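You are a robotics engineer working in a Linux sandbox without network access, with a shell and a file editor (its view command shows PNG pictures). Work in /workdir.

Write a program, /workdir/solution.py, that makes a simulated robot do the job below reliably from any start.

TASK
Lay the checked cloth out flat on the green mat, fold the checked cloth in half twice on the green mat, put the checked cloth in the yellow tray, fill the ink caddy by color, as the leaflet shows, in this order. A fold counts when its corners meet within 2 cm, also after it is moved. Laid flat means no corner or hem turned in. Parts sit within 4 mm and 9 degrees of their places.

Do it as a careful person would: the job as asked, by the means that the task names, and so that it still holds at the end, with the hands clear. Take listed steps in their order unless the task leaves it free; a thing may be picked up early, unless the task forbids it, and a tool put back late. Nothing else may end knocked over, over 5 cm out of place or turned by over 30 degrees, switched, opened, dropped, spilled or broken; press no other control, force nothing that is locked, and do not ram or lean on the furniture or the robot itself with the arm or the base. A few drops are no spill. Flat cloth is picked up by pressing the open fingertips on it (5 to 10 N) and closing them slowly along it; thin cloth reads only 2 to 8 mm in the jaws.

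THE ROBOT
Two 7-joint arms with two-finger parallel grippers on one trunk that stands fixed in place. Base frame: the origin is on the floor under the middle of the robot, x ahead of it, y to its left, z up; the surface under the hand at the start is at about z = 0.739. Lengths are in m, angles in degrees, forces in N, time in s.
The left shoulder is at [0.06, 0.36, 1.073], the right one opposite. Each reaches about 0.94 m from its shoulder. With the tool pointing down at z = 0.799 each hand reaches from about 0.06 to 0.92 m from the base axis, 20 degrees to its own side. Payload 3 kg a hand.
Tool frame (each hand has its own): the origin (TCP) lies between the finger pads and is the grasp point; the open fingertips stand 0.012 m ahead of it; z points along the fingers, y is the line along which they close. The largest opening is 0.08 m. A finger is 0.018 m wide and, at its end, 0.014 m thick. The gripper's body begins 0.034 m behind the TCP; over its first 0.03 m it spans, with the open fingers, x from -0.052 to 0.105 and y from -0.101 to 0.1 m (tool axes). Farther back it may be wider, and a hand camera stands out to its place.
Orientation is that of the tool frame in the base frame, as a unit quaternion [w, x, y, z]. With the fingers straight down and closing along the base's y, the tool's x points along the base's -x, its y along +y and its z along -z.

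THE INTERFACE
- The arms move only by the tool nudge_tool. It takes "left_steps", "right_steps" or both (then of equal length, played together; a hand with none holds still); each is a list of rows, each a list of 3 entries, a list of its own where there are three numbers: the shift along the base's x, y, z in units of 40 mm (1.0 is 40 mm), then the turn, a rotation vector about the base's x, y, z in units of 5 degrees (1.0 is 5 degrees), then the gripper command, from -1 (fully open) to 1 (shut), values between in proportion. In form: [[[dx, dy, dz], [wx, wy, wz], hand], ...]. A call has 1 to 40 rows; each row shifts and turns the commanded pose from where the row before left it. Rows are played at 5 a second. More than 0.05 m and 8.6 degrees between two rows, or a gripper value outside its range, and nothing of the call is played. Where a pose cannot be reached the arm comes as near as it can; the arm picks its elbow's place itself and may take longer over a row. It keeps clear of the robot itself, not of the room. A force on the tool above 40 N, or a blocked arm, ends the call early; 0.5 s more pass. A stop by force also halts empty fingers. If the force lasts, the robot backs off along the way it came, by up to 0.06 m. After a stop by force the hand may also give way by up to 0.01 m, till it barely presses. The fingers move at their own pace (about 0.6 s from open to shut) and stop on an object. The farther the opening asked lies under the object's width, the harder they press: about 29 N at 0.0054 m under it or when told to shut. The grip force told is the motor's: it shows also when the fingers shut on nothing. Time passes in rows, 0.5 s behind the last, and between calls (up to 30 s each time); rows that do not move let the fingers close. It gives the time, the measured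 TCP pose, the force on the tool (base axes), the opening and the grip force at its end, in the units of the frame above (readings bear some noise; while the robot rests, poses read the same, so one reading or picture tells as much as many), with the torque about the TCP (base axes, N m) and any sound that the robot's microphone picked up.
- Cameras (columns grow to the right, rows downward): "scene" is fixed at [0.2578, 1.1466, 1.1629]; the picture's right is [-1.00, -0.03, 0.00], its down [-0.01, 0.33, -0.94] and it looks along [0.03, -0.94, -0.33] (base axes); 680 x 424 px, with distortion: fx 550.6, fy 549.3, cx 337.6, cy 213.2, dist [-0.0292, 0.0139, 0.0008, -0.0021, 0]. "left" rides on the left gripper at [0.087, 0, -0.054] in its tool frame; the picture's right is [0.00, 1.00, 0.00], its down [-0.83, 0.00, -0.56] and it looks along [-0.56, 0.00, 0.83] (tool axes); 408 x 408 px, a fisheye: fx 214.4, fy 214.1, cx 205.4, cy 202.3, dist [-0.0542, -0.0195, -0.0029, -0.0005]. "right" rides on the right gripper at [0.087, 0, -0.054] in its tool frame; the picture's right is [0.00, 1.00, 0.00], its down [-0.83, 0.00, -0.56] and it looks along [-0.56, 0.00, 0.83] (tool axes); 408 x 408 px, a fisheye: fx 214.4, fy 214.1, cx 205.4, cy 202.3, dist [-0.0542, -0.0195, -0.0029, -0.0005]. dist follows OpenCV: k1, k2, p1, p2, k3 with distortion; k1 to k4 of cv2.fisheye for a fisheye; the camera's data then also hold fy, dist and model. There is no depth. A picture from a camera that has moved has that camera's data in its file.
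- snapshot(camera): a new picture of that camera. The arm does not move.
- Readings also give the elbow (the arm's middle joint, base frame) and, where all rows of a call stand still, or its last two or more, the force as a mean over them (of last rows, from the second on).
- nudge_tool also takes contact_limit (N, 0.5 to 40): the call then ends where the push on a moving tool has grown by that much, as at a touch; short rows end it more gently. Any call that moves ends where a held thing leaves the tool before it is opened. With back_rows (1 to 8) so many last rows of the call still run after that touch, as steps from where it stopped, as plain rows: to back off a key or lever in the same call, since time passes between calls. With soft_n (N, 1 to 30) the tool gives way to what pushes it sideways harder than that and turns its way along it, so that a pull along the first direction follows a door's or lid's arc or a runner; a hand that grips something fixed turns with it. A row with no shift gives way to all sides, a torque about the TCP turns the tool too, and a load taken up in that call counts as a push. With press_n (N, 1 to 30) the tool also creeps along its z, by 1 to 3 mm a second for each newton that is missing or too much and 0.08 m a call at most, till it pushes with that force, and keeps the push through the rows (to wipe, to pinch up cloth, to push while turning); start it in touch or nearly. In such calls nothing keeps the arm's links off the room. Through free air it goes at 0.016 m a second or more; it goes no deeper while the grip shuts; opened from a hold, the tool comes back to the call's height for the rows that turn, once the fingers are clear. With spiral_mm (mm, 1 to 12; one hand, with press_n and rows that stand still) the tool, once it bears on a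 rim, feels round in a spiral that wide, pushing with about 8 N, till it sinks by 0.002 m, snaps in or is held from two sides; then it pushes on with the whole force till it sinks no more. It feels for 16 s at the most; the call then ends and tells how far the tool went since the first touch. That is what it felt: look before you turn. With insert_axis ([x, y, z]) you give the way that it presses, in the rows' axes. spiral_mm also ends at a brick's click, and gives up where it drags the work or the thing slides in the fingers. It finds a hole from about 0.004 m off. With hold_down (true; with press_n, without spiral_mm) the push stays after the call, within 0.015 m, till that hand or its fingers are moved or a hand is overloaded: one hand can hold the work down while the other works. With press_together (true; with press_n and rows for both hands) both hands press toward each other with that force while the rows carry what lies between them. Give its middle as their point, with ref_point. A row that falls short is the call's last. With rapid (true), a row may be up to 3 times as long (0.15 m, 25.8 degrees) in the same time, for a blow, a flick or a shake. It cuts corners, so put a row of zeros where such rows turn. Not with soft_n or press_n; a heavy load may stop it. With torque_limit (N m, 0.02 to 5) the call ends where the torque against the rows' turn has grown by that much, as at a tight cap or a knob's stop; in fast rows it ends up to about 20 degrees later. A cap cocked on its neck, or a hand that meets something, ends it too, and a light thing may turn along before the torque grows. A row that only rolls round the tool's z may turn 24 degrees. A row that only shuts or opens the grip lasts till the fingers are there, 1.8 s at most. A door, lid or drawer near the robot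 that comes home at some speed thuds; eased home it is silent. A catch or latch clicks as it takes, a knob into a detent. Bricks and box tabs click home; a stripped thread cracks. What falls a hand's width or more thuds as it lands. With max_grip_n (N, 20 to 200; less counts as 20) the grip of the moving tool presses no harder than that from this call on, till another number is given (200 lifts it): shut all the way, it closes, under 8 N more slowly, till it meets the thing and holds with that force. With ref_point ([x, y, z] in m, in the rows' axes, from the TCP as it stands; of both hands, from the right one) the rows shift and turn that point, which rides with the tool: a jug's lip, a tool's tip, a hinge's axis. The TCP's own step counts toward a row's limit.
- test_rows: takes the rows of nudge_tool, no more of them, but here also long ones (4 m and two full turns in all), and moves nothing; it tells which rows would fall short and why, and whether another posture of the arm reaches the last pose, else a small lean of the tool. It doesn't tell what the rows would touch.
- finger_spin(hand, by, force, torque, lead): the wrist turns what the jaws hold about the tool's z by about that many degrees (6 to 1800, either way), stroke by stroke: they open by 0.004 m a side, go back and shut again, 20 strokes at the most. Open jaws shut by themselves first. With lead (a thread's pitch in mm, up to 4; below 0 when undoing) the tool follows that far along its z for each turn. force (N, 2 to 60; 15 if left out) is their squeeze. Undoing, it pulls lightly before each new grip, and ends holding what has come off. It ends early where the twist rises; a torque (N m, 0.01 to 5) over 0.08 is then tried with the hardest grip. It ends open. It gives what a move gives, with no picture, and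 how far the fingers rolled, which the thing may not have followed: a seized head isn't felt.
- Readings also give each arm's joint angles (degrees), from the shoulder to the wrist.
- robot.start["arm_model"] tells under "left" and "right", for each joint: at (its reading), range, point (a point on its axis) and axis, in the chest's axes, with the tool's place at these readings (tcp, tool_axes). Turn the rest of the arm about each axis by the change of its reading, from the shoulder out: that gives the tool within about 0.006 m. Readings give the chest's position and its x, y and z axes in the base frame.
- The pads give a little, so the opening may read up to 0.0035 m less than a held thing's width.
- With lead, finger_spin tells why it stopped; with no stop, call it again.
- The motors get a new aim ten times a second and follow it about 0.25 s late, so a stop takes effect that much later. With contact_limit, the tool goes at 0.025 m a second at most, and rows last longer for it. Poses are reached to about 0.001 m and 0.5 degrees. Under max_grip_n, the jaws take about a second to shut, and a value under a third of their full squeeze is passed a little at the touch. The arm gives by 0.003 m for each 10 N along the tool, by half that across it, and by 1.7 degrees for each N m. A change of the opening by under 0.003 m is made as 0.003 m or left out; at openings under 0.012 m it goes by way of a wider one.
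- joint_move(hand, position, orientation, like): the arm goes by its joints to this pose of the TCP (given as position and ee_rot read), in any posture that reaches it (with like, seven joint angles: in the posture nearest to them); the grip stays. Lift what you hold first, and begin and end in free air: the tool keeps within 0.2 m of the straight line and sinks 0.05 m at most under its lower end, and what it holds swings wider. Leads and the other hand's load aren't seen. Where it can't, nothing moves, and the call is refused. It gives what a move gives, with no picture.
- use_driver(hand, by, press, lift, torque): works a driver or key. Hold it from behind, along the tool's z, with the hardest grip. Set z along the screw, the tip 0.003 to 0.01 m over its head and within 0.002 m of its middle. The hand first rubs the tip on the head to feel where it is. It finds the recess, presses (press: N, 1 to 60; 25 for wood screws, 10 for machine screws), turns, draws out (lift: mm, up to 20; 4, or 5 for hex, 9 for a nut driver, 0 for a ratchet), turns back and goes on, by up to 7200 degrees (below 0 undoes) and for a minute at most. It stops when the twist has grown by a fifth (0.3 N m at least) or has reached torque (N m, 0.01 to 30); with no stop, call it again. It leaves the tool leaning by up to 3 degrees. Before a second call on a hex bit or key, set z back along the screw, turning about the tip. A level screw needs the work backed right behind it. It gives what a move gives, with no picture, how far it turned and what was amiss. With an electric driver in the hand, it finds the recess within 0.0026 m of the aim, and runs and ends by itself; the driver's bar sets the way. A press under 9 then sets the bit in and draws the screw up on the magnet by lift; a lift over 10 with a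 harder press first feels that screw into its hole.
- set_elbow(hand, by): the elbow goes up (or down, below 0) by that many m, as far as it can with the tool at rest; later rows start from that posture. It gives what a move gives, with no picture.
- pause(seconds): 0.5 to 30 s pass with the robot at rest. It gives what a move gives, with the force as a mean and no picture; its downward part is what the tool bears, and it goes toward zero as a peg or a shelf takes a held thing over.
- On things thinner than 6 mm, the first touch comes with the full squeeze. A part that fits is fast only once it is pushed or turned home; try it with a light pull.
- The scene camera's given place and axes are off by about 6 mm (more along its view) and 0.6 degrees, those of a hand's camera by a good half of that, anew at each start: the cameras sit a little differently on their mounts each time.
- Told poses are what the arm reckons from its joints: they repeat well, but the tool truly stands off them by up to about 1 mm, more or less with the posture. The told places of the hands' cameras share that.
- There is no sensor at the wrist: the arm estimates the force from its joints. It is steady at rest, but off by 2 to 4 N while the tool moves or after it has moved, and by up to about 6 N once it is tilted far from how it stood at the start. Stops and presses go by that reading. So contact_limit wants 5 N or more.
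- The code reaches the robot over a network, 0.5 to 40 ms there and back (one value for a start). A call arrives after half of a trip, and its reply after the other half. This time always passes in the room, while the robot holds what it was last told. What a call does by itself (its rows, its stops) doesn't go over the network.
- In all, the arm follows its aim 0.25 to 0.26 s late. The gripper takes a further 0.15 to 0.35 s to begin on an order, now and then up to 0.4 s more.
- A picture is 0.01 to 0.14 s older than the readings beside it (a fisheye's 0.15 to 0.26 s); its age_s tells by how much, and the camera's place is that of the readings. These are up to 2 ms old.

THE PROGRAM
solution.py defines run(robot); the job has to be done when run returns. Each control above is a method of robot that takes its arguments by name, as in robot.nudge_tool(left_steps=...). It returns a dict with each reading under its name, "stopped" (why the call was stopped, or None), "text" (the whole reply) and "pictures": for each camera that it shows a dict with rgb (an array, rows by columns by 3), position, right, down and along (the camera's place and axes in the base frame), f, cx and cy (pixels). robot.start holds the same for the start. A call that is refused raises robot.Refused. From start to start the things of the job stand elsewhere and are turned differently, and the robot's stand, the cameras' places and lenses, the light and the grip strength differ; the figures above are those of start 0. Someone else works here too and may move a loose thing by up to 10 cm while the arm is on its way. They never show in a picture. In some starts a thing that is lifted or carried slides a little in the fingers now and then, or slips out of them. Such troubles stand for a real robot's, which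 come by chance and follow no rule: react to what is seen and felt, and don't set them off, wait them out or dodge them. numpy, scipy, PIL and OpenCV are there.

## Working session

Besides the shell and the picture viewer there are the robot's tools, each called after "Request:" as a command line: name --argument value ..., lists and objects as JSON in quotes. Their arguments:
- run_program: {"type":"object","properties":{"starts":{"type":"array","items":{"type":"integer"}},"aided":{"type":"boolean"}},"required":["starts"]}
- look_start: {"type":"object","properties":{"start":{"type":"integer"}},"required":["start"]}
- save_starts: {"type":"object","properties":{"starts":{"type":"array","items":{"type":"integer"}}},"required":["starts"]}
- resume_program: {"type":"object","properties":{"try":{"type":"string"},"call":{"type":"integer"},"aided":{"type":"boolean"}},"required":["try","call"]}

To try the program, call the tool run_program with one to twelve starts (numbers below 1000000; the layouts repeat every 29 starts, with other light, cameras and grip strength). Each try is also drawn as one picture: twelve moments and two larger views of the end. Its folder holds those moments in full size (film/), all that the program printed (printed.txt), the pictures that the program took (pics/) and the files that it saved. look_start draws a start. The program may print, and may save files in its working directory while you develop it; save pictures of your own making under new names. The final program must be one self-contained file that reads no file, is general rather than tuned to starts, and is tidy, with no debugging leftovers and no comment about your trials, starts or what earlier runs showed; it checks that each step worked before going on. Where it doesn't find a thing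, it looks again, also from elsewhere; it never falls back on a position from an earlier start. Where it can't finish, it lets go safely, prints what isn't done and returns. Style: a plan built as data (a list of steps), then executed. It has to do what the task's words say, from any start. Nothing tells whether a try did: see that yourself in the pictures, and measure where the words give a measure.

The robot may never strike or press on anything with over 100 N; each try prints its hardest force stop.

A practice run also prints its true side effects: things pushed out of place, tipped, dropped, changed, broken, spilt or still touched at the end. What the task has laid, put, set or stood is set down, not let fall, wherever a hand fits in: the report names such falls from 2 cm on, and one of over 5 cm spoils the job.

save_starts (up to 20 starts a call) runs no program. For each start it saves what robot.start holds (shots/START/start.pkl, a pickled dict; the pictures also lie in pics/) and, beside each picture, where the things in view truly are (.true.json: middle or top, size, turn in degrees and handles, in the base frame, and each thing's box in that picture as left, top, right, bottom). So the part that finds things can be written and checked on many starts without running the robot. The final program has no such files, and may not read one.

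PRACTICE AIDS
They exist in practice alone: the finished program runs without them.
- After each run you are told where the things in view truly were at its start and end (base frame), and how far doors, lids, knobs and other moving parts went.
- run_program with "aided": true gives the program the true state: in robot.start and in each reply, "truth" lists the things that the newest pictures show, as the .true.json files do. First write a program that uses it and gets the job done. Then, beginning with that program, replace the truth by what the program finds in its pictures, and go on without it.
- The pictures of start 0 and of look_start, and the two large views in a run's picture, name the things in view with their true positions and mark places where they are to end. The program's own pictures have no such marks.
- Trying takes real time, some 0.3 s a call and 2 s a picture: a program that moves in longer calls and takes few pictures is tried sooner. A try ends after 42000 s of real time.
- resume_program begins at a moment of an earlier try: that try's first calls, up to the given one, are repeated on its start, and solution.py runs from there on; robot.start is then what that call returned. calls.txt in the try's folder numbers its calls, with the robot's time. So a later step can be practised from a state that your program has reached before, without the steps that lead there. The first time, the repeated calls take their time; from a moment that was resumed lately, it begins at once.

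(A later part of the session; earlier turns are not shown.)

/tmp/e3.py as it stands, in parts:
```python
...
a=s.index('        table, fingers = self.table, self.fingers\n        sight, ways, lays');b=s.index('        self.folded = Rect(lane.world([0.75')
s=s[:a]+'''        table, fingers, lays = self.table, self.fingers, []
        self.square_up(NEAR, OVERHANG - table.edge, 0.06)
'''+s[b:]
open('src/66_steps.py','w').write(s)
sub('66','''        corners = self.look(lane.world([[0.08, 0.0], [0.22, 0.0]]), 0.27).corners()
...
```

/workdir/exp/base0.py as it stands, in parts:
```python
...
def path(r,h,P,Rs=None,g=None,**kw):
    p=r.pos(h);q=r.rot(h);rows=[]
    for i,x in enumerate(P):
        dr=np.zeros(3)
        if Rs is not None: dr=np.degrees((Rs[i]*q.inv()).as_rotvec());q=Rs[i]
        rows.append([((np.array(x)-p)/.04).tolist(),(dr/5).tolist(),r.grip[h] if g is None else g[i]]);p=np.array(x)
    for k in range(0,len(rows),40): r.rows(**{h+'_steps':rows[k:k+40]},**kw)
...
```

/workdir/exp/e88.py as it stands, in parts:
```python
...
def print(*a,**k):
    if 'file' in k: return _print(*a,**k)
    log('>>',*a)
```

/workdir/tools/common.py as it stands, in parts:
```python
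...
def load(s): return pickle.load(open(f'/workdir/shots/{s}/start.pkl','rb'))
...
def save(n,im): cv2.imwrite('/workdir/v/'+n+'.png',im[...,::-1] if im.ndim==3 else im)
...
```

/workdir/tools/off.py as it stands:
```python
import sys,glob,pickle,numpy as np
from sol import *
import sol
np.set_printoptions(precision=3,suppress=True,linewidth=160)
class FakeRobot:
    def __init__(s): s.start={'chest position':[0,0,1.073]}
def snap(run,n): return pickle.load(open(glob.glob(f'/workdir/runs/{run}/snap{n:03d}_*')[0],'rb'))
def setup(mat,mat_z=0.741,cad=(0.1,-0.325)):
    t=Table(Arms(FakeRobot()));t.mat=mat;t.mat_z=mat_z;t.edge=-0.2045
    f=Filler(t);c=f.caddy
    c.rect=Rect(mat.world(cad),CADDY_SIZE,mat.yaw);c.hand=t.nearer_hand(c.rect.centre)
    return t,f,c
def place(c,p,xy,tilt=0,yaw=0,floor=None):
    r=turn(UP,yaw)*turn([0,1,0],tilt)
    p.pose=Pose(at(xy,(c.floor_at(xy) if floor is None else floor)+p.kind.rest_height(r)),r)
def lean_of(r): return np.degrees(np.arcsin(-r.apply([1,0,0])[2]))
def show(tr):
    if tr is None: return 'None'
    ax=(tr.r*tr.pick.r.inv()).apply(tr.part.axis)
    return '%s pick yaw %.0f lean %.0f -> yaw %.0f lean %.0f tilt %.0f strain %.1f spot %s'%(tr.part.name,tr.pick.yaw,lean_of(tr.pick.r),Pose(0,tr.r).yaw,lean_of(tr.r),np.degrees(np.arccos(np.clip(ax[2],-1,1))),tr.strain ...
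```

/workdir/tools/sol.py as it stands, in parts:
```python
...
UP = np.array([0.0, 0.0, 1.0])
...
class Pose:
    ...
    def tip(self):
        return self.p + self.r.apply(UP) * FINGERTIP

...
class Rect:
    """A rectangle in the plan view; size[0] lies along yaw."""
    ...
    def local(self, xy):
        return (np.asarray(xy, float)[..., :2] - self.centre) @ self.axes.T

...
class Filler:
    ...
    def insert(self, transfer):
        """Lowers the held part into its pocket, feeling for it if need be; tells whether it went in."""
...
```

View /workdir/v/a.png

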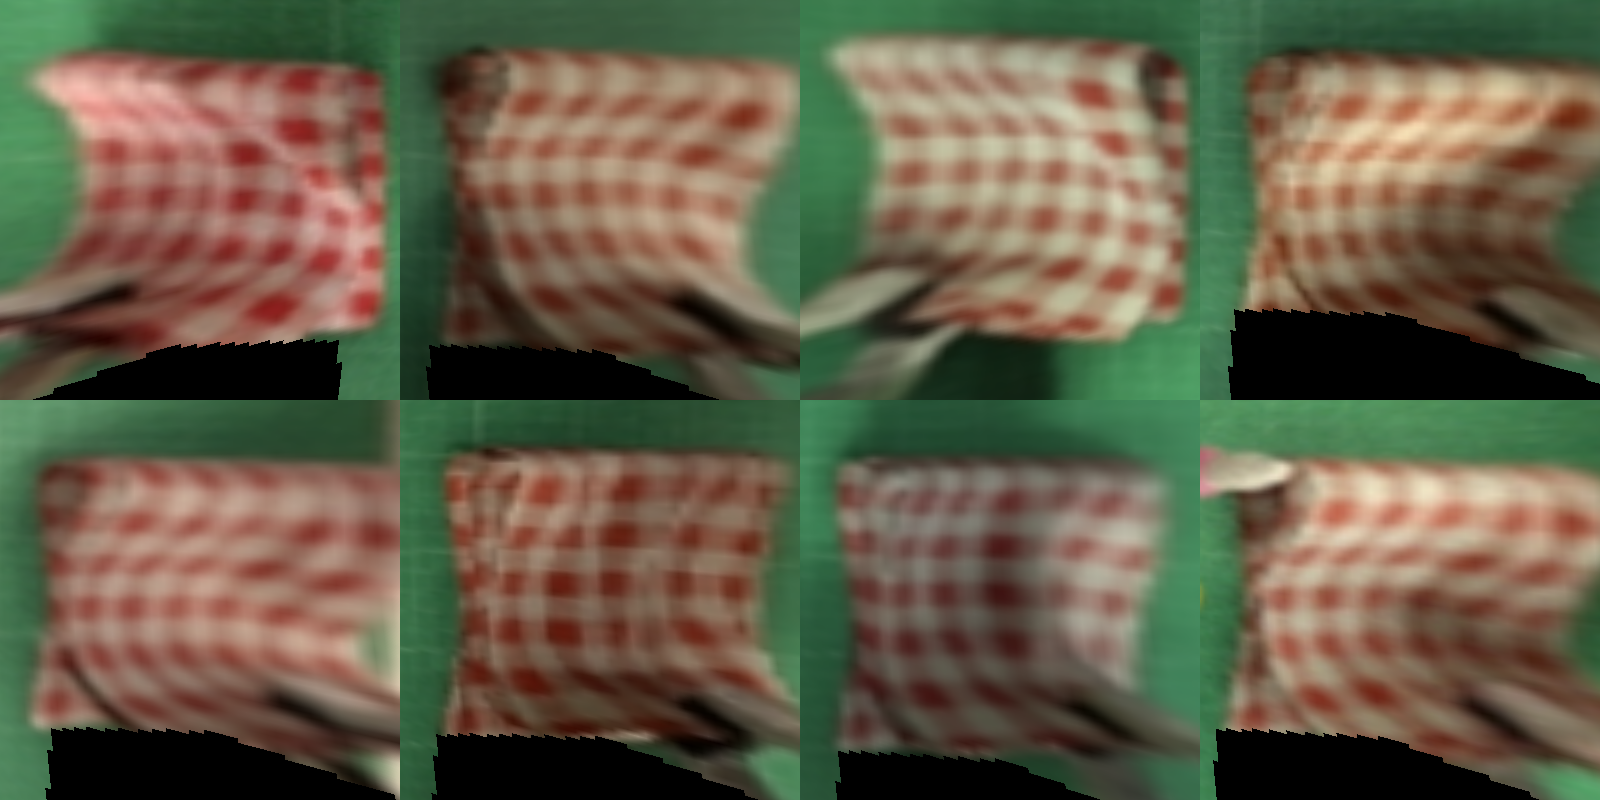

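```bash
cd /workdir && ls -la --time-style=+%H:%M exp/e[5-9][0-9].py | awk '{print $6,$7,$5}' | tr '\n' ';'; echo; ls *.md *.txt notes* 2>/dev/null; for l in 6 27 4 15 20; do echo -n "layout $l: "; for d in $(ls runs | sort -n); do s=${d##*start}; s=${s%%[^0-9]*}; [ -n "$s" ] && [ $((s%29)) -eq $l ] && echo -n "${d%%_*}:$s "; done; echo; done; ls runs/175_start404 runs/175_start404/film
```

```text
11:27 exp/e50.py 4027;11:35 exp/e51.py 1091;02:24 exp/e52.py 102;12:33 exp/e53.py 160;12:38 exp/e54.py 92;12:57 exp/e55.py 1694;13:02 exp/e56.py 1509;13:14 exp/e57.py 432;13:32 exp/e58.py 598;13:34 exp/e59.py 1467;13:44 exp/e60.py 695;02:24 exp/e61.py 102;14:25 exp/e70.py 1040;02:24 exp/e71.py 339;15:23 exp/e72.py 73;18:39 exp/e73.py 1773;20:06 exp/e74.py 1400;20:14 exp/e75.py 220;21:06 exp/e76.py 214;21:20 exp/e77.py 239;23:22 exp/e78.py 1157;23:28 exp/e79.py 1450;23:33 exp/e80.py 340;23:33 exp/e81.py 122;05:19 exp/e82.py 1621;08:55 exp/e83.py 560;08:44 exp/e84.py 1129;10:21 exp/e85.py 2396;10:17 exp/e86.py 183;10:52 exp/e87.py 925;12:44 exp/e88.py 454;15:06 exp/e89.py 37;17:28 exp/e90.py 1434;
layout 6: 068:6 069:6 070:6 071:6 073:6 074:6 113:6 126:238 153:6 154:6 155:6 156:6 157:6 174:6 176:412 
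layout 27: 037:27 038:27 069:27 070:27 072:27 110:27 113:27 122:230 123:230 126:259 153:27 174:27 175:404 
layout 4: 036:4 094:4 095:4 096:4 097:4 099:4 103:4 106:4 107:4 108:4 109:4 118:4 120:33 120:4 141:4 146:33 146:4 148:4 149:4 150:33 150:4 158:33 158:4 159:33 159:4 159:62 159:91 162:33 162:4 163:4 164:4 165:4 167:4 168:33 169:33 169:4 169:62 170:120 170:33 170:91 171:207 171:33 171:91 172:207 172:33 172:91 175:410 
layout 15: 036:15 094:15 096:15 097:15 098:15 120:15 120:44 121:218 141:15 142:15 144:15 146:15 147:15 148:15 149:15 149:44 150:15 158:15 159:102 159:15 159:44 159:73 160:102 161:102 162:15 162:44 166:44 167:15 168:44 169:15 169:44 169:73 170:102 170:15 170:44 171:102 171:218 171:44 172:102 176:421 
layout 20: 023:20 036:20 062:20 094:20 097:20 120:20 120:49 121:223 141:20 143:20 145:20 146:20 148:20 148:49 149:20 150:20 158:20 159:107 159:20 159:49 159:78 167:20 168:20 168:49 169:20 169:49 174:20 174:49 
runs/175_start404:
calls.txt
film
film.png
pics
printed.txt
solution.py

runs/175_start404/film:
00_0s.png
01_7s.png
02_21s.png
03_27s.png
04_42s.png
05_47s.png
06_59s.png
07_65s.png
08_76s.png
09_83s.png
10_96s.png
11_96s.png
```

```bash
cd /workdir && cat exp/e83.py exp/e84.py exp/e85.py exp/e86.py exp/e87.py; ls runs/175_start404/pics/*.png runs/176_start412/pics/*.png | xargs -n1 basename | tr '\n' ' '; cat tools/pp.py
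```

```text
_mp2=make_plan
def make_plan(r):
    p=_mp2(r);p=p[:5]+p[-1:]
    for s in p: s.attempts=1
    p[1].attempts=1
    return p
PLEAT_WIDTH=0.039;PLEAT_LEAD={'left':0.0005,'right':0.0005}
_pt=Cloth.pull_taut
def _p(self,*a): _pt(self,*a);hrep(self.table,'ROUND pt')
Cloth.pull_taut=_p
_ex=execute
def execute(plan,troubles):
    if len(plan)>2:
        act=plan[2].act
        def once(): plan[1].attempts=0;act()
        plan[2].act=once
    _ex(plan,troubles);return []
_print2=print
def print(*a,**k):
    if 'file' in k: return _print(*a,**k)
    log('>>',*a)
def sweep(c,hand,force=3):
    t,f,a=c.table,c.fingers,c.arms;other=OTHER[hand];s=SIDE[hand]
    sight=c.look_at_mat();fr=Rect(sight.middle,sight.rect.size,t.mat.yaw)
    def pose(h,xy,spots): return on_tips(xy,t.mat_z,t.leaning(h,spots,t.mat.yaw-(90 if h==other else 80)*SIDE[h],20 if h==other else 4))
    for px,ways in ((-0.05,(((0.0,0.04),(0.16,0.07)),((0.0,0.06),(0.16,0.15)),((-0.02,0.05),(0.03,0.17)))),(0.02,(((-0.01,0.04),(-0.14,0.15)),))):
        pin=fr.world([px,-0.06*s]);P=pose(other,pin,[pin])
        ways=[fr.world(np.array(w)*[1,s]) for w in ways]
        t.travel({other:P.shifted([0,-0.02*s,0.1]),hand:pose(hand,ways[0][0],ways[0]).shifted([0,0.02*s,0.1])},0.02)
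        f.hover({other:P},0.02);f.land({other:P});a.play({other:[(a.pose(other),0.02)]*6},press_n=20,hold_down=True)
        for w in ways:
            f.slide({hand:[pose(hand,xy,w) for xy in w]},0.02,force)
            hrep(t,'stroke');log('     ',a.state[other+'_contact_force'])
        a.lift([other],0.05)
def run(robot):
    a=Arms(robot);t=Table(a);t.survey();c=Cloth(t);c.creased=True
    for h in HANDS: sweep(c,h)
    c.look_at_mat()
INSET=0.03;FWD=0.0;ARC=0.09
class _F:
    def fold_once(self):
        table, fingers, arms, mat = self.table, self.fingers, self.arms, self.table.mat
        sight, ways = self.look_at_mat(), {}
        lane = mat.shifted([table.edge - OVERHANG, HOME[1]])
        for hand, corner in zip(HANDS, sight.corners()[[1, 2]]):
            inward = np.array([0.06, -0.025 * SIDE[hand]])
            spots = [corner + inward @ sight.rect.axes, lane.world(inward + [0, SIDE[hand] * (CLOTH_SIDE / 2 + 0.002)])]
            r = table.leaning(hand, spots, mat.yaw - 90 * SIDE[hand])
            ways[hand] = [on_tips(xy, table.mat_z, r) for xy in spots]
        table.travel({hand: way[0].shifted([0, 0.05 * SIDE[hand], 0.12]) for hand, way in ways.items()})
        fingers.slide(ways)
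        sight = self.look(lane.world([[0.08, 0.0], [0.22, 0.0]]), 0.27)
        hrep(table,'out')
        corners, z = sight.corners(), table.mat_z + RELEASE_HEIGHT - 0.004
        holds, goals, tilts = {}, {}, {}
        for hand, near, far in zip(HANDS, corners[[1, 2]], corners[[0, 3]]):
            hold = holds[hand] = Hold(hand, -90 * SIDE[hand], 0)
            end = lane.shifted([0, lane.local(near)[1] - INSET * SIDE[hand]])
            bite = fingers.take_overhang(hold, end, OVERHANG + 0.001, 1)
            goals[hand] = Rect(far, MAT_SIZE, mat.yaw).shifted([FWD - bite, -INSET * SIDE[hand]])
            tilts[hand] = next((tilt for tilt in (-34, -26, -18, -10) if arms.reserve(hand, hold.pose(goals[hand], 0.06, z, tilt, 0.06)) > 0.01), -2)
            log('   bite', bite, tilts[hand])
        fingers.carry({hand: [arms.pose(hand).towards(holds[hand].pose(goals[hand], 0.0, z, tilts[hand]), share).raised(ARC * np.sin(np.pi * share))
                              for share in np.sin(np.linspace(0.1, np.pi / 2, 28)) ** 2] for hand in HANDS})
        hrep(table,'over')
        arms.play({hand: [(holds[hand].pose(goals[hand], opening, z, tilts[hand], opening), opening)
                          for opening in np.linspace(0.012, 0.06, 11).repeat(2)] for hand in HANDS})
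        arms.lift(HANDS, 0.05)
        hrep(table,'open');rep(arms,'open')
        self.folded = Rect(lane.world([0.75 * CLOTH_SIDE, 0.0]), np.array([1.0, 0.5]) * CLOTH_SIDE, lane.yaw + 90)
        fingers.pat(lane.world([[CLOTH_SIDE / 2 + 0.008, y] for y in np.linspace(0.12, -0.12, 4)]), lane.yaw, 2)
Cloth.fold_once=_F.fold_once
def run(robot):
    a=Arms(robot);t=Table(a);t.survey();c=Cloth(t);c.creased=True
    c.fold_once()
    if c.is_halved():
        c.fold_again()
        if c.is_quartered(): c.stow()
def comb(self):
    table, mat, sight = self.table, self.table.mat, self.find()
    home, brink = mat.world([HOME + [0.03, 0], [table.edge + 0.025, HOME[1]]])
    hand = min(HANDS, key=lambda h: abs(np.linalg.norm(home - self.arms.shoulder[h][:2]) - 0.55))
    r = table.leaning(hand, [home, brink], mat.yaw)
    table.make_room(hand, min(home, sight.middle, key=lambda xy: SIDE[hand] * xy[1]))
    spot = sight.middle - sight.rect.axes[1] * SIDE[hand] * 0.03
    self.fingers.slide({hand: [on_tips(spot, table.mat_z + 0.004, table.leaning(hand, [spot], sight.rect.yaw - 90 * SIDE[hand])),
                               *[on_tips(xy, table.mat_z + 0.004, r) for xy in (home, brink, home)]]}, 0.06, 6)
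    self.middle = home - 0.04 * mat.axes[0]
    hrep(table,'ROUND comb')
Cloth.comb=comb
def run(robot):
    a=Arms(robot);t=Table(a);t.survey();c=Cloth(t);c.creased=True
    for k in range(7): c.comb()
    c.look_at_mat()
000_left.png 000_right.png 000_scene.png 001_left.png 002_right.png 005_right.png 008_right.png 011_right.png 014_right.png 018_left.png 020_left.png 024_left.png 026_left.png 034_left.png 036_left.png 052_left.png 054_left.png 058_left.png 060_left.png 063_left.png 065_left.png 067_left.png 070_left.png 072_left.png 074_left.png 077_left.png 079_left.png 081_left.png 000_left.png 000_right.png 000_scene.png 001_left.png 002_right.png 005_left.png 008_left.png 011_left.png 014_left.png 018_right.png 020_right.png 024_right.png 026_right.png 036_left.png 039_left.png 053_left.png 055_left.png 059_right.png 061_right.png 065_left.png 068_right.png 071_right.png 074_left.png 078_right.png 080_right.png 084_left.png 088_right.png 090_right.png import sys,glob
from PIL import Image,ImageDraw
run=sys.argv[1];size=int(sys.argv[2]);cols=int(sys.argv[3]);ns=sys.argv[4:]
im=Image.new('RGB',(size*cols,size*((len(ns)+cols-1)//cols)))
for k,n in enumerate(ns):
    f=sorted(glob.glob(f'/workdir/runs/{run}/pics/{int(n):03d}_*.png'))[0]
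    t=Image.open(f).convert('RGB').crop((30,40,380,390)).resize((size,size),Image.LANCZOS);ImageDraw.Draw(t).text((3,3),f.split('/')[-1],fill='yellow')
    im.paste(t,(k%cols*size,k//cols*size))
im.save('/workdir/v/a.png')
```

```bash
cd /workdir && python3 - <<'EOF'
from PIL import Image
im=Image.new('RGB',(1700,1000))
for r,(run,ns) in enumerate((('175_start404',['034_left','052_left']),('176_start412',['039_left','055_left']))):
    s=Image.open(f'runs/{run}/pics/000_scene.png').convert('RGB');im.paste(s.crop((0,100,420,400)).resize((700,500),Image.LANCZOS),(0,500*r))
    for k,n in enumerate(ns): im.paste(Image.open(f'runs/{run}/pics/{n}.png').convert('RGB').crop((50,40,360,350)).resize((500,500),Image.LANCZOS),(700+500*k,500*r))
im.save('v/a.png')
EOF
python3 - <<'EOF'
import json,glob
for s in (6,27):
    f=glob.glob(f'/workdir/shots/{s}/pics/*scene*.true.json')
    for t in json.load(open(f[0])) if f else []:
        if isinstance(t,dict) and any(k in t['name'] for k in ('cloth','shirt','tray','mat','laundry')): print(s,t)
EOF
```

```text
(no output)
```

View /workdir/v/a.png

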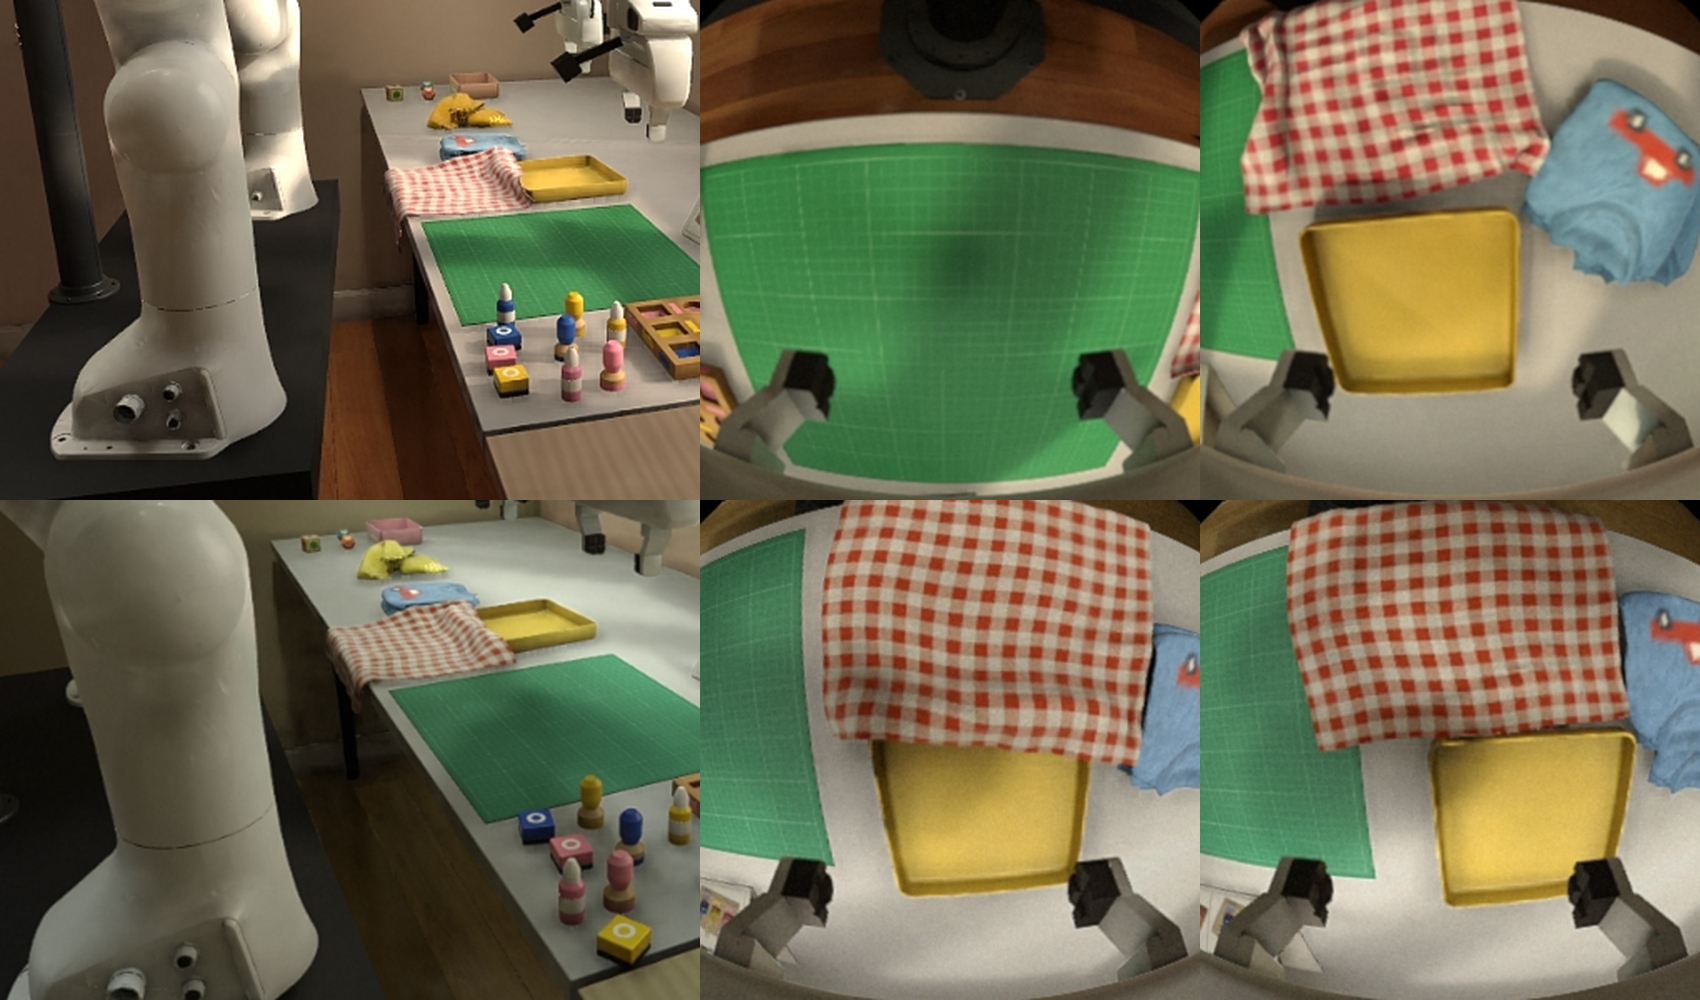

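```bash
cd /workdir && for r in 069_start6 070_start6 071_start6 072_start27 073_start6 074_start6 153_start6 154_start6 155_start6 156_start6 157_start6; do echo "=== $r"; n=$(grep -n "^def run" runs/$r/solution.py | tail -1 | cut -d: -f1); tail -n +$n runs/$r/solution.py | cut -c1-170 | head -16; done 2>&1 | head -150
```

```text
=== 069_start6
def run(robot):
    a=Arms(robot);t=Table(a);t.survey();c=Cloth(t)
    c.lay_flat();c.look_at_mat()
run = quiet(run)
=== 070_start6
def run(robot):
    a=Arms(robot);t=Table(a);t.survey();c=Cloth(t)
    c.lift_over_step(c.look([t.mat.world([-0.02, 0.34])], 0.3));c.look([t.mat.world([-0.02, 0.38])], 0.3)
run = quiet(run)
=== 071_start6
def run(robot):
    a=Arms(robot);t=Table(a);t.survey();c=Cloth(t);m=t.mat
    a.play({'left':[(a.pose('left'),0.04)]*12},press_n=25)
    out=[a.pose('left').p[2]-t.z,a.state['left_contact_force']]
    for k in range(16):
        s=a.glide({'right':a.pose('right').shifted(at(-m.axes[1]*0.01,0))},0.03)
        f=a.state['right_contact_force'];out.append((f[1],a.state['left_contact_force'][2]))
        if s or f[1]>28: break
    print(out,s,a.opening('right'));scene(a,'x',quietly=True);a.picture('left')
run = quiet(run)
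=== 072_start27
def run(robot):
    a=Arms(robot);t=Table(a);t.survey();c=Cloth(t);m=t.mat
    a.play({'left':[(a.pose('left'),0.04)]*12},press_n=25)
    out=[a.pose('left').p[2]-t.z,a.state['left_contact_force']]
    for k in range(16):
        s=a.glide({'right':a.pose('right').shifted(at(-m.axes[1]*0.01,0))},0.03)
        f=a.state['right_contact_force'];out.append((f[1],a.state['left_contact_force'][2]))
        if s or f[1]>28: break
    print(out,s,a.opening('right'));scene(a,'x',quietly=True);a.picture('left')
run = quiet(run)
=== 073_start6
def run(robot):
    a=Arms(robot);t=Table(a);t.survey();c=Cloth(t);m=t.mat
    a.play({'left':[(a.pose('left'),0.04)]*12},press_n=20)
    P0=a.pose('right');F=lambda:np.round(a.state['right_contact_force']).astype(int).tolist()
    def go(d,sp=0.05):
        s=a.glide({'right':P0.shifted(d)},sp);return F(),bool(s)
    print('pull',go([0,-0.07,0]))
    print('up',go([0,-0.05,0.1]),go([0,0.0,0.17]))
    print('near',go([0,-0.07,0]),go([-0.12,-0.04,0.0]),go([-0.2,0.03,0.0]))
    print('far',go([0,-0.07,0.02]),go([0.12,-0.055,0.03]),go([0.2,-0.01,0.03]),go([0,-0.03,0.02]))
    for k in range(3):
        s=a.play({'right':[(P0.shifted([0,y,0.02]),0.0) for y in (0.04,0.04,-0.09-0.005*k,-0.09-0.005*k)*4]},rapid=True)
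        print('jerk',s,F())
    scene(a,'x',quietly=True)
run = quiet(run)
=== 074_start6
def run(robot):
    a=Arms(robot);t=Table(a);t.survey();c=Cloth(t);m=t.mat
    C=scene(a);s=C[3]+unit(C[0]-C[3])*0.06;s[2]=t.z+0.012
    for yaw in (0,-90,-170,80):
        r=facing(yaw,-5);eye=s-r.apply([-0.56,0,0.83])*0.135+at(heading(yaw)*0.03,0.02)
        t.look_from('left',Pose(eye-r.apply([0.087,0,-0.054]),r))
run = quiet(run)
=== 153_start6
def run(robot):
    a=Arms(robot);t=Table(a);t.survey();c=Cloth(t);m=t.mat;f=c.fingers
    s=c.find();log(TRUTH['folded blue baby t-shirt'])
    hem=s.at_laundry;log('hem',mm(m.local(hem).min(0)),mm(m.local(hem).max(0)))
    spot=m.world([m.local(hem)[:,0].min()+0.01,m.local(hem)[:,1].mean()-0.06])
    r=t.leaning('left',[spot],m.yaw)
    g={'left':on_tips(spot,t.z,r)}
    f.hover(g,0.044);f.pinch(g,0.044)
    for k in range(3):
        a.glide({'left':a.pose('left').shifted([0.01,0.02,0.05])},0.05);scene(a,'up',zoom=80);a.picture('left')
        log(a.state['left_contact_force'],shirts(a))
run = quiet(run)
=== 154_start6
def run(robot):
    a=Arms(robot);t=Table(a);t.survey();c=Cloth(t);m=t.mat;f=c.fingers
    a.asked_opening['left']=0.0
    a.lift(['left'],0.22)
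    t.make_room('left',m.world([0,-0.05]))
    r=facing(-90,0)
    for y,z in ((0.0,0.40),(0.0,0.34),(0.08,0.2),(0.16,0.1)):
        a.glide({'left':Pose(at(m.world([0,y]),t.z+z),r)},0.1)
    scene(a,'x',zoom=130,quietly=True)
    C,S=shirt(a);log(mm(C),mm(S['centre']),mm(S['corners']),S['top_z'])
    d=unit((S['centre']-C)[:2]);spot=C[:2]+0.035*d
    p=on_tips(spot,t.mat_z+0.02,facing(angle_of(-d),-35));log(angle_of(-d),a.reserve('right',p),p.r.apply(UP))
    t.travel({'right':p.raised(0.04)},0.03);a.picture('right');scene(a,'x',zoom=130,quietly=True)
run = quiet(run)
=== 155_start6
def run(robot):
    a=Arms(robot);t=Table(a);t.survey();c=Cloth(t);m=t.mat;f=c.fingers
    a.asked_opening['left']=0.0
    F=lambda h:np.round(a.state[h+'_contact_force']).astype(int).tolist()
    a.glide({'left':Pose(at([0.45,0.17],t.z+0.1),facing(-90,45))},0.1)
    C,S=shirt(a);log(mm(C),mm(S['centre']),mm(S['corners']),S['top_z'])
    d=unit((S['centre']-C)[:2]);spot=C[:2]+0.022*d
    p=on_tips(spot,t.mat_z+0.02,facing(120,35))
    t.travel({'right':p.raised(0.03)},0.03);a.picture('right')
    a.touch_down('right',p.raised(-0.02));a.play({'right':[(a.pose('right'),0.03)]*12},press_n=25,insert_axis=[0,0,-1])
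    a.glide({'left':Pose(at(C[:2]+[-0.02,0.05],t.z+0.16),facing(-90,45))},0.05);scene(a,'x',zoom=110,quietly=True)
    for k in range(14):
        s=a.glide({'left':a.pose('left').raised(0.01)},0.03)
        log(k,F('left'),F('right'),s)
        if s or np.linalg.norm(F('left'))>32: break
    a.picture('right');scene(a,'x',zoom=110,quietly=True)
=== 156_start6
def run(robot):
    a=Arms(robot);t=Table(a);t.survey();c=Cloth(t);m=t.mat;f=c.fingers
    F=lambda h:np.round(a.state[h+'_contact_force']).astype(int).tolist()
    C,S=shirt(a);log(mm(C),mm(S['centre']),mm(S['corners']-C),S['top_z'])
    r=facing(m.yaw,0)
    for off,o0,o1,dy,tw in ((0.008,0.001,0.001,0,0),(0.0,0.001,0.001,0,20),(0.003,0.001,0.04,0,0),(-0.003,0.001,0.04,0,0),(-0.008,0.001,0.04,0,0),(0.012,0.001,0.001,-0.02
        p=on_tips(C[:2]+[0,off],t.z+0.04,r)
        t.travel({'left':p.raised(0.015)},o0,clearance=0.06)
        a.touch_down('left',p.raised(-0.04));s0=a.play({'left':[(a.pose('left'),o0)]*10},press_n=28)
        P=a.pose('left');C1,_=shirt(a)
        s=a.play({'left':[(P.shifted([0,dy*k,0]).turned(turn(UP,tw*np.sin(4*np.pi*k)),P.p),o0+k*(o1-o0)) for k in np.linspace(0,1,32)]},press_n=28)
        a.picture('left');C2,_=shirt(a);a.lift(['left'],0.05)
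        C,S=shirt(a);log(off,'h%.0f'%(1000*(P.tip[2]-t.z)),bool(s0),bool(s),mm(C1),mm(C2),mm(C),mm(S['centre']-C),mm(sorted(np.linalg.norm(S['corners']-C,axis=1))))
run = quiet(run)
=== 157_start6
def run(robot):
    a=Arms(robot);t=Table(a);t.survey();c=Cloth(t);m=t.mat;f=c.fingers
    F=lambda h:np.round(a.state[h+'_contact_force']).astype(int).tolist()
    CC,S=shirt(a);C=CC[3]
    p=on_tips(C[:2]+[0,0.002],t.z+0.04,facing(-90,10))
    t.travel({'left':p.raised(0.015)},0.016,clearance=0.06)
    spot=CC[2][:2]+[-0.06,0.03];g={'right':on_tips(spot,t.z,t.leaning('right',[spot],90,25))}
    f.hover(g,0.05);f.pinch(g,0.05);a.glide({'right':a.pose('right').shifted([0.0,0,0.03])},0.05)
    a.touch_down('left',p.raised(-0.04));a.play({'left':[(a.pose('left'),0.016)]*12},press_n=24)
    def rep(tag):
        CC,S=shirt(a);log(tag,F('right'),F('left'),mm(CC[3]),mm(sorted(np.linalg.norm(S['corners']-CC[3],axis=1))),mm([a.opening(h) for h in HANDS]))
    def pull(N):
        for k in range(14):
            if F('right')[1]>=N or a.glide({'right':a.pose('right').shifted([0,-0.008,0])},0.03): break
    pull(12);rep('pull')
    for o in (0.0,0.008,0.0,0.012,0.0):
```

```bash
cd /workdir && python3 tools/fin.py; cat src/40_table.py | sed -n '/def travel/,$p'
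```

```text
400 c0 [  0. -11.  -2.] c2 [-3. -6.  2.] c1 [-5.  4.  4.] worst (0, 1) 17.1
401 c0 [-12.  -3.  -2.] c2 [-2. -0.  5.] c1 [-9.  5.  7.] worst (0, 3) 12.4
402 c0 [-8. -3. -2.] c2 [ -3. -13.   3.] c1 [-5. -6.  3.] worst (2, 3) 13.9
403 c0 [-5. -5. -2.] c2 [ -5. -10.   5.] c1 [-8. -0.  5.] worst (2, 3) 12.4
405 c0 [-12.  -1.  -2.] c2 [-11.  -5.   4.] c1 [-15.   0.   4.] worst (1, 3) 15.3
406 c0 [ 2.  4. -2.] c2 [-6. -6.  2.] c1 [-8.  1.  4.] worst (0, 2) 13.2
407 c0 [-6. -1. -2.] c2 [ -4. -12.   4.] c1 [-8. -6.  5.] worst (2, 3) 13.2
408 c0 [-11.  -1.  -2.] c2 [-8. -4.  4.] c1 [-11.   1.   5.] worst (1, 3) 12.1
409 c0 [-9. -2. -2.] c2 [-6. -2.  3.] c1 [-9.  2.  4.] worst (1, 3) 10.2
410 c0 [-2. -5.  2.] c2 [ -5. -13.   9.] c1 [  2. -18.   5.] worst (1, 3) 18.8
411 c0 [-6.  0. -2.] c2 [ -7. -13.   3.] c1 [-10.  -9.   5.] worst (2, 3) 15.2
413 c0 [-10.  -4.  -2.] c2 [-10.  -5.   2.] c1 [-11.   4.   4.] worst (1, 3) 12.7
414 c0 [-8. -2. -2.] c2 [  1. -11.   2.] c1 [-4. -1.  3.] worst (0, 2) 12.8
415 c0 [-8. -3. -3.] c2 [-1. -0.  5.] c1 [-2.  6.  6.] worst (0, 1) 14.1
416 c0 [-9. -5. -2.] c2 [ 2. -5.  2.] c1 [ 1. -2.  4.] worst (0, 1) 11.8
417 c0 [-12.  -5.  -2.] c2 [-6. 15.  3.] c1 [-3. 13.  4.] worst (0, 2) 20.9
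418 c0 [-12.  -4.  -2.] c2 [-5.  7.  2.] c1 [-7. 12.  2.] worst (0, 1) 17.5
419 c0 [-4. -5. -4.] c2 [-7. -8.  6.] c1 [-9. -5.  6.] worst (2, 3) 12.4
420 c0 [-10.  -3.  -2.] c2 [-10.  -3.   4.] c1 [-15.   2.   4.] worst (1, 3) 15.6
421 c0 [ 11. -36.   3.] c2 [  2. -10.   1.] c1 [ 15. -33.   4.] worst (0, 3) 38.0
422 c0 [-12.  -3.  -2.] c2 [-6. -2.  5.] c1 [-12.   4.   6.] worst (1, 3) 13.9
423 c0 [-10.  -7.  -3.] c2 [ 9. -7.  8.] c1 [-7.  5.  9.] worst (0, 2) 22.0
[[-8.  -3.3 -2.2]
 [-7.9  1.5  4.7]
 [-4.4 -4.5  3.7]
 [ 0.   0.   0. ]]
[[3.8 2.9 0.5]
 [3.9 5.4 1.5]
 [4.5 6.6 1.6]
 [0.  0.  0. ]]
    def travel(self, goals, opening=None, clearance=0.11, speed=0.24):
        """Takes hands to their goals, keeping that high over the table on the way."""
        def lifted(pose):
            return pose.raised(max(0.0, self.z + clearance - pose.p[2]))

        arms = self.arms
        if any(arms.pose(hand).p[2] < self.z + clearance - 0.01 for hand in goals):
            arms.move({hand: lifted(arms.pose(hand)) for hand in goals}, speed, within=0.01)
        for hand, goal in goals.items():
            if arms.asked_opening[hand] and arms.is_wound_up(hand, self.way_to(hand, lifted(goal))):
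                self.unwind(hand)
            for pose in self.way_to(hand, lifted(goal))[:-1]:
                arms.move({hand: pose}, speed, within=0.02)
        arms.move({hand: lifted(pose) for hand, pose in goals.items()}, speed, opening, within=0.008)
        if any(pose.p[2] < self.z + clearance for pose in goals.values()):
            arms.move(goals, min(speed, 0.15))

    def unwind(self, hand):
        ahead = Pose(at(self.arms.shoulder[hand][:2] + [0.44, 0.0], self.z + 0.3), facing(0))
        self.make_room(hand, ahead.p)
        self.arms.glide({hand: Pose(ahead.p, self.arms.pose(hand).r)})
        self.arms.unwind(hand, ahead)

    def way_to(self, hand, goal):
        """The poses that lead to the goal. If the straight way is out of reach, the hand turns at an easy distance."""
        arms, start = self.arms, self.arms.pose(hand)
        if arms.reserve(hand, *(arms.between(hand, start, goal, share) for share in np.linspace(0.1, 0.9, 9))) >= 0:
            return [goal]
        easy = arms.shoulder[hand][:2] + 0.55 * heading(arms.bearing(hand, (start.p + goal.p) / 2))
        return [Pose(at(easy, max(start.p[2], goal.p[2])), r) for r in (start.r, goal.r)] + [goal]

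    def short_of_leaflet(self, pose):
        """The pose, drawn back as far as it takes to keep the gripper off the leaflet, which leans behind the mat."""
        x, y = self.mat.local(pose.body).T
        excess = (x - MAT_SIZE[0] / 2 - (pose.body[:, 2] - self.z) / LEAFLET_SLOPE).max() + 0.02
        return pose.shifted(at(self.mat.axes[0], 0) * -excess) if excess > 0 and y.min() < 0.19 else pose

    def look_from(self, hand, pose):
        pose = self.arms.within_reach(hand, self.short_of_leaflet(pose))
        self.make_room(hand, pose.p)
        self.travel({hand: pose}, FULL_OPENING if self.arms.asked_opening[hand] else 0.0)
        return self.arms.picture(hand)

    def look_at(self, hand, xy, height, yaw=None, lean=-12.0):
        """A picture of the spot xy from about that height."""
        yaw = self.arms.bearing(hand, xy) if yaw is None else yaw
        eye = at(xy - heading(yaw) * 0.05 * height, self.z + height)
        poses = [Pose(eye - r.apply(CAMERA), r) for r in (facing(yaw, lean + more) for more in (0, 7, 14))]
        return self.look_from(hand, max(poses, key=lambda pose: min(self.arms.reserve(hand, pose), 0.02)))

    def nearer_hand(self, xy):
        return min(HANDS, key=lambda hand: abs(self.arms.distance(hand, xy) - 0.45))

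    def find_mat(self):
        arms = self.arms
        pictures = [arms.picture(hand) for hand in HANDS]
        for aside in (0.22, 0.6, None):
            self.mat = rough_mat(pictures)
            if self.mat is not None:
                return
            if aside is not None:
                self.travel({h: Pose(np.array([0.45, aside * SIDE[h], 1.15]), facing(0)) for h in HANDS})
                pictures += [arms.picture(hand) for hand in HANDS]
        raise Trouble("the green mat is not to be seen")

    def survey(self):
        """Finds the mat, feels its height, and learns from its edges how the cameras sit on the hands."""
        self.find_mat()
        feeler = self.nearer_hand(self.mat.centre)
        views = {}
        for hand in (OTHER[feeler], feeler):
            bearing = self.arms.bearing(hand, self.mat.centre)
            views[hand] = [self.look_at(hand, self.mat.centre, height, bearing + swing * SIDE[hand], lean)
                           for height, swing, lean in ((0.24, 50, -20), (0.32, 0, -10), (0.18, -30, 5),
                                                       (0.22, -100, -15))]
        self.fit_cameras(views, height_felt=False)
        self.feel_mat(feeler, views[feeler])
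        self.fit_cameras(views, height_felt=True)
        self.find_edge()

    def find_edge(self):
        """Finds how far before the mat's middle the table ends."""
        spot = self.mat.world([-MAT_SIZE[0] / 2, 0.0])
        band = Grid(Rect(spot - self.mat.axes[0] * 0.045, np.array([0.08, 0.36]), self.mat.yaw), 0.001)
        rgb, seen = plan_view([self.look_at(self.nearer_hand(spot), spot, 0.22, self.mat.yaw)], band, self.z)
        rise = np.percentile(np.gradient(rgb.min(-1), axis=0) * seen, 65, axis=1)
        self.edge = self.mat.local(band.xy[ndimage.gaussian_filter1d(rise, 1.0).argmax(), 0])[0]

    def feel_mat(self, hand, pictures):
        grid = Grid(self.mat, 0.005)
        rgb, _ = plan_view(pictures, grid, self.mat_z)
        room = ndimage.distance_transform_edt(np.pad(grid.closed(greenness(rgb) > 0.12, 0.005), 1))[1:-1, 1:-1]
        spot = grid.world(np.unravel_index(room.argmax(), room.shape))
        pose = Pose(at(spot, self.mat_z + FINGERTIP), facing(self.arms.pose(hand).yaw))
        self.travel({hand: pose.raised(0.018)}, opening=0.02)
        if not self.arms.touch_down(hand, pose.raised(-0.02)):
            raise Trouble("the mat is not where it was seen")
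        self.mat_z = self.arms.pose(hand).p[2] - FINGERTIP
        self.arms.lift([hand], 0.1)

    def fit_cameras(self, views, height_felt):
        edges = {hand: [mat_edge_pixels(picture) for picture in views[hand]] for hand in HANDS}

        def unpack(v):
            mat = Rect(self.mat.centre + v[:2] * 0.01, MAT_SIZE + v[4] * 0.001, self.mat.yaw + v[2])
            z = self.mat_z + (0.0 if height_felt else v[3] * 0.01)
            return mat, z, dict(zip(HANDS, v[5:].reshape(2, 6) * MOUNT_SPREAD))

        def misses(v):
            mat, z, mounts = unpack(v)
            out = []
            for hand in HANDS:
                for picture, pixels in zip(views[hand], edges[hand]):
                    picture.remount(mounts[hand])
                    points = picture.on_level(pixels, z)
                    pixel_size = ((points - picture.eye) ** 2).sum(1) / (picture.eye[2] - z) / picture.focal[0]
                    out.append(mat.inset(points) / pixel_size)
            return np.concatenate(out)

        v = np.zeros(17)
        for gate, scale in ((15.0, 2.0), (2.0, 0.4)):
            near = np.abs(misses(v)) < gate
            if near.sum() < 600:
                raise Trouble("the mat's edges are not to be made out")
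            v = least_squares(lambda v: np.r_[misses(v)[near], 0.3 * v], v, loss="soft_l1", f_scale=scale).x
        self.mat, self.mat_z, self.arms.mount = unpack(v)
```

```bash
cd /workdir && cat > tools/a177.py <<'EOF'
import sys; sys.path.insert(0,'tools')
from off import *
for run in sorted(sum([glob.glob(f'runs/{r}_start*') for r in sys.argv[1:]],[])):
    try: D={tag:pickle.load(open(f'{run}/{tag}.pkl','rb')) for tag in ('taken','pre','post')}
    except FileNotFoundError: print(run,'-');continue
    d=D['taken'];g=Rect(d['goal'][0],np.ones(2),d['goal'][1])
    oc=g.local(np.array(D['post']['c']['own_corners'])[:,:2])*1000
    sn=snap(run[5:],d['n']-1);P=Pose(sn['tool'][0],Rotation.from_quat(sn['tool'][1]));ax=P.r.apply(UP)
    print(run[5:],d['hand'][0],d['tilt'],'open %.2f %.2f'%(d['opening']*1000,D['pre']['opening']*1000),'taketilt %.0f'%np.degrees(np.arccos(-ax[2])),'tip',(g.local(P.tip)*1000).round(),'%.0f'%((P.tip[2]-d['mat_z'])*1000),'top',[round((D[k]['c']['top_z']-d['mat_z'])*1000) for k in D],'end %.1f bottom %.1f err %.1f'%(oc[1:3,0].mean(),oc[[0,3],0].mean(),oc[1:3,0].mean()-oc[[0,3],0].mean()))
EOF
python3 tools/a177.py 177; python3 - <<'EOF'
import sys; sys.path.insert(0,'/workdir/tools')
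from off import *
from PIL import Image
ims=[]
for s in (417,418,423,400,403,406,407,408):
    run=f'177_start{s}'
    d=pickle.load(open(f'/workdir/runs/{run}/taken.pkl','rb'))
    sn=snap(run,d['n']-1); p=list(sn['pictures'].values())[0]
    ims.append(np.array(Image.fromarray(np.asarray(p['rgb'],np.uint8)).crop((95,130,315,350)).resize((420,420),Image.LANCZOS)))
Image.fromarray(np.vstack([np.hstack(ims[:4]),np.hstack(ims[4:])])).save('/workdir/v/a.png')
EOF
sed -n '/def play/,/def lift/p' src/30_arms.py
```

```text
177_start400 r -10 open 2.80 2.80 taketilt 30 tip [-237.    2.] 9 top [31, 50, 22] end 35.1 bottom 34.5 err 0.6
177_start403 l -34 open 2.90 2.90 taketilt 30 tip [-237.    2.] 10 top [34, 47, 25] end 36.1 bottom 36.1 err -0.1
177_start406 r -34 open 2.80 2.60 taketilt 17 tip [-249.    2.] 11 top [28, 38, 24] end 29.0 bottom 30.0 err -1.0
177_start407 l -34 open 2.80 2.80 taketilt 30 tip [-246.    2.] 10 top [28, 43, 25] end 33.5 bottom 28.5 err 5.1
177_start408 l -18 open 2.60 2.60 taketilt 30 tip [-247.    2.] 10 top [36, 55, 30] end 43.2 bottom 26.5 err 16.6
177_start417 l -34 open 2.60 2.60 taketilt 30 tip [-239.    2.] 10 top [24, 40, 24] end 21.6 bottom 35.0 err -13.4
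177_start418 l -34 open 2.70 2.70 taketilt 30 tip [-236.    1.] 11 top [29, 44, 21] end 25.9 bottom 37.5 err -11.6
177_start423 l -34 open 3.10 3.10 taketilt 30 tip [-241.    2.] 10 top [36, 48, 29] end 30.5 bottom 33.5 err -3.0
    def play(self, tracks, **options):
        """Plays a list of (pose, opening) for each hand, a row for each entry. Tells why it stopped, if it did."""
        rows = {}
        for hand, track in tracks.items():
            before = [self.pose(hand)] + [pose for pose, _ in track]
            rows[hand] = [self.row(last, *entry) for last, entry in zip(before, track)]
            self.asked_opening[hand] = track[-1][1]
        for first in range(0, max(map(len, rows.values())), 40):
            steps = {hand + "_steps": rows[hand][first:first + 40] for hand in rows}
            self.state = self.robot.nudge_tool(**steps, **options)
            if self.state["stopped"]:
                break
        return self.state["stopped"]

    def between(self, hand, start, goal, share):
        """A pose on the way to the goal, with the wrist rolling the way round that its range allows."""
        roll = (self.twist(hand, goal) - self.twist(hand, start)
                + wrap(self.bearing(hand, goal.p) - self.bearing(hand, start.p)))
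        if abs(wrap(goal.yaw - start.yaw)) < 20:
            roll = wrap(goal.yaw - start.yaw)
        pose = start.towards(Pose(goal.p, turn(UP, -roll) * goal.r), share)
        return Pose(pose.p, turn(UP, roll * share) * pose.r)

    def glide(self, goals, speed=0.2, opening=None, **options):
        """One straight move of each given hand, easing off at the end. Tells why it stopped, if it did."""
        starts = {hand: self.pose(hand) for hand in goals}
        rows = 1.0
        for hand, goal in goals.items():
            distance, angle = starts[hand].gap(self.between(hand, starts[hand], goal, 0.1))
            rows = max(rows, 10 * distance / (speed * self.ROW_TIME), 10 * angle / 7.5)
        pace = np.ones(int(np.ceil(rows)))
        if speed > 0.06 and rows > 1:
            pace = np.r_[0.5, pace[1:], 0.45, 0.15]
        shares = np.cumsum(pace) / pace.sum()
        return self.play({hand: [(self.between(hand, starts[hand], goal, share),
                                  self.asked_opening[hand] if opening is None else opening) for share in shares]
                          for hand, goal in goals.items()}, **options)

    def move(self, goals, speed=0.2, opening=None, within=0.004):
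        """Brings each given hand to its goal, or raises Trouble."""
        for _ in range(3):
            stopped = self.glide(goals, speed, opening)
            gaps = np.array([self.pose(hand).gap(goal) for hand, goal in goals.items()]).max(0)
            if gaps[0] <= within and gaps[1] <= 0.5 + 400 * within:
                return
            if stopped and "force" in stopped:
                raise Trouble("a hand met something on its way")
        if gaps[0] > within + 0.006 or gaps[1] > 5:
            raise Trouble("a hand cannot reach its goal")

    def lift(self, hands, height, speed=0.15):
```

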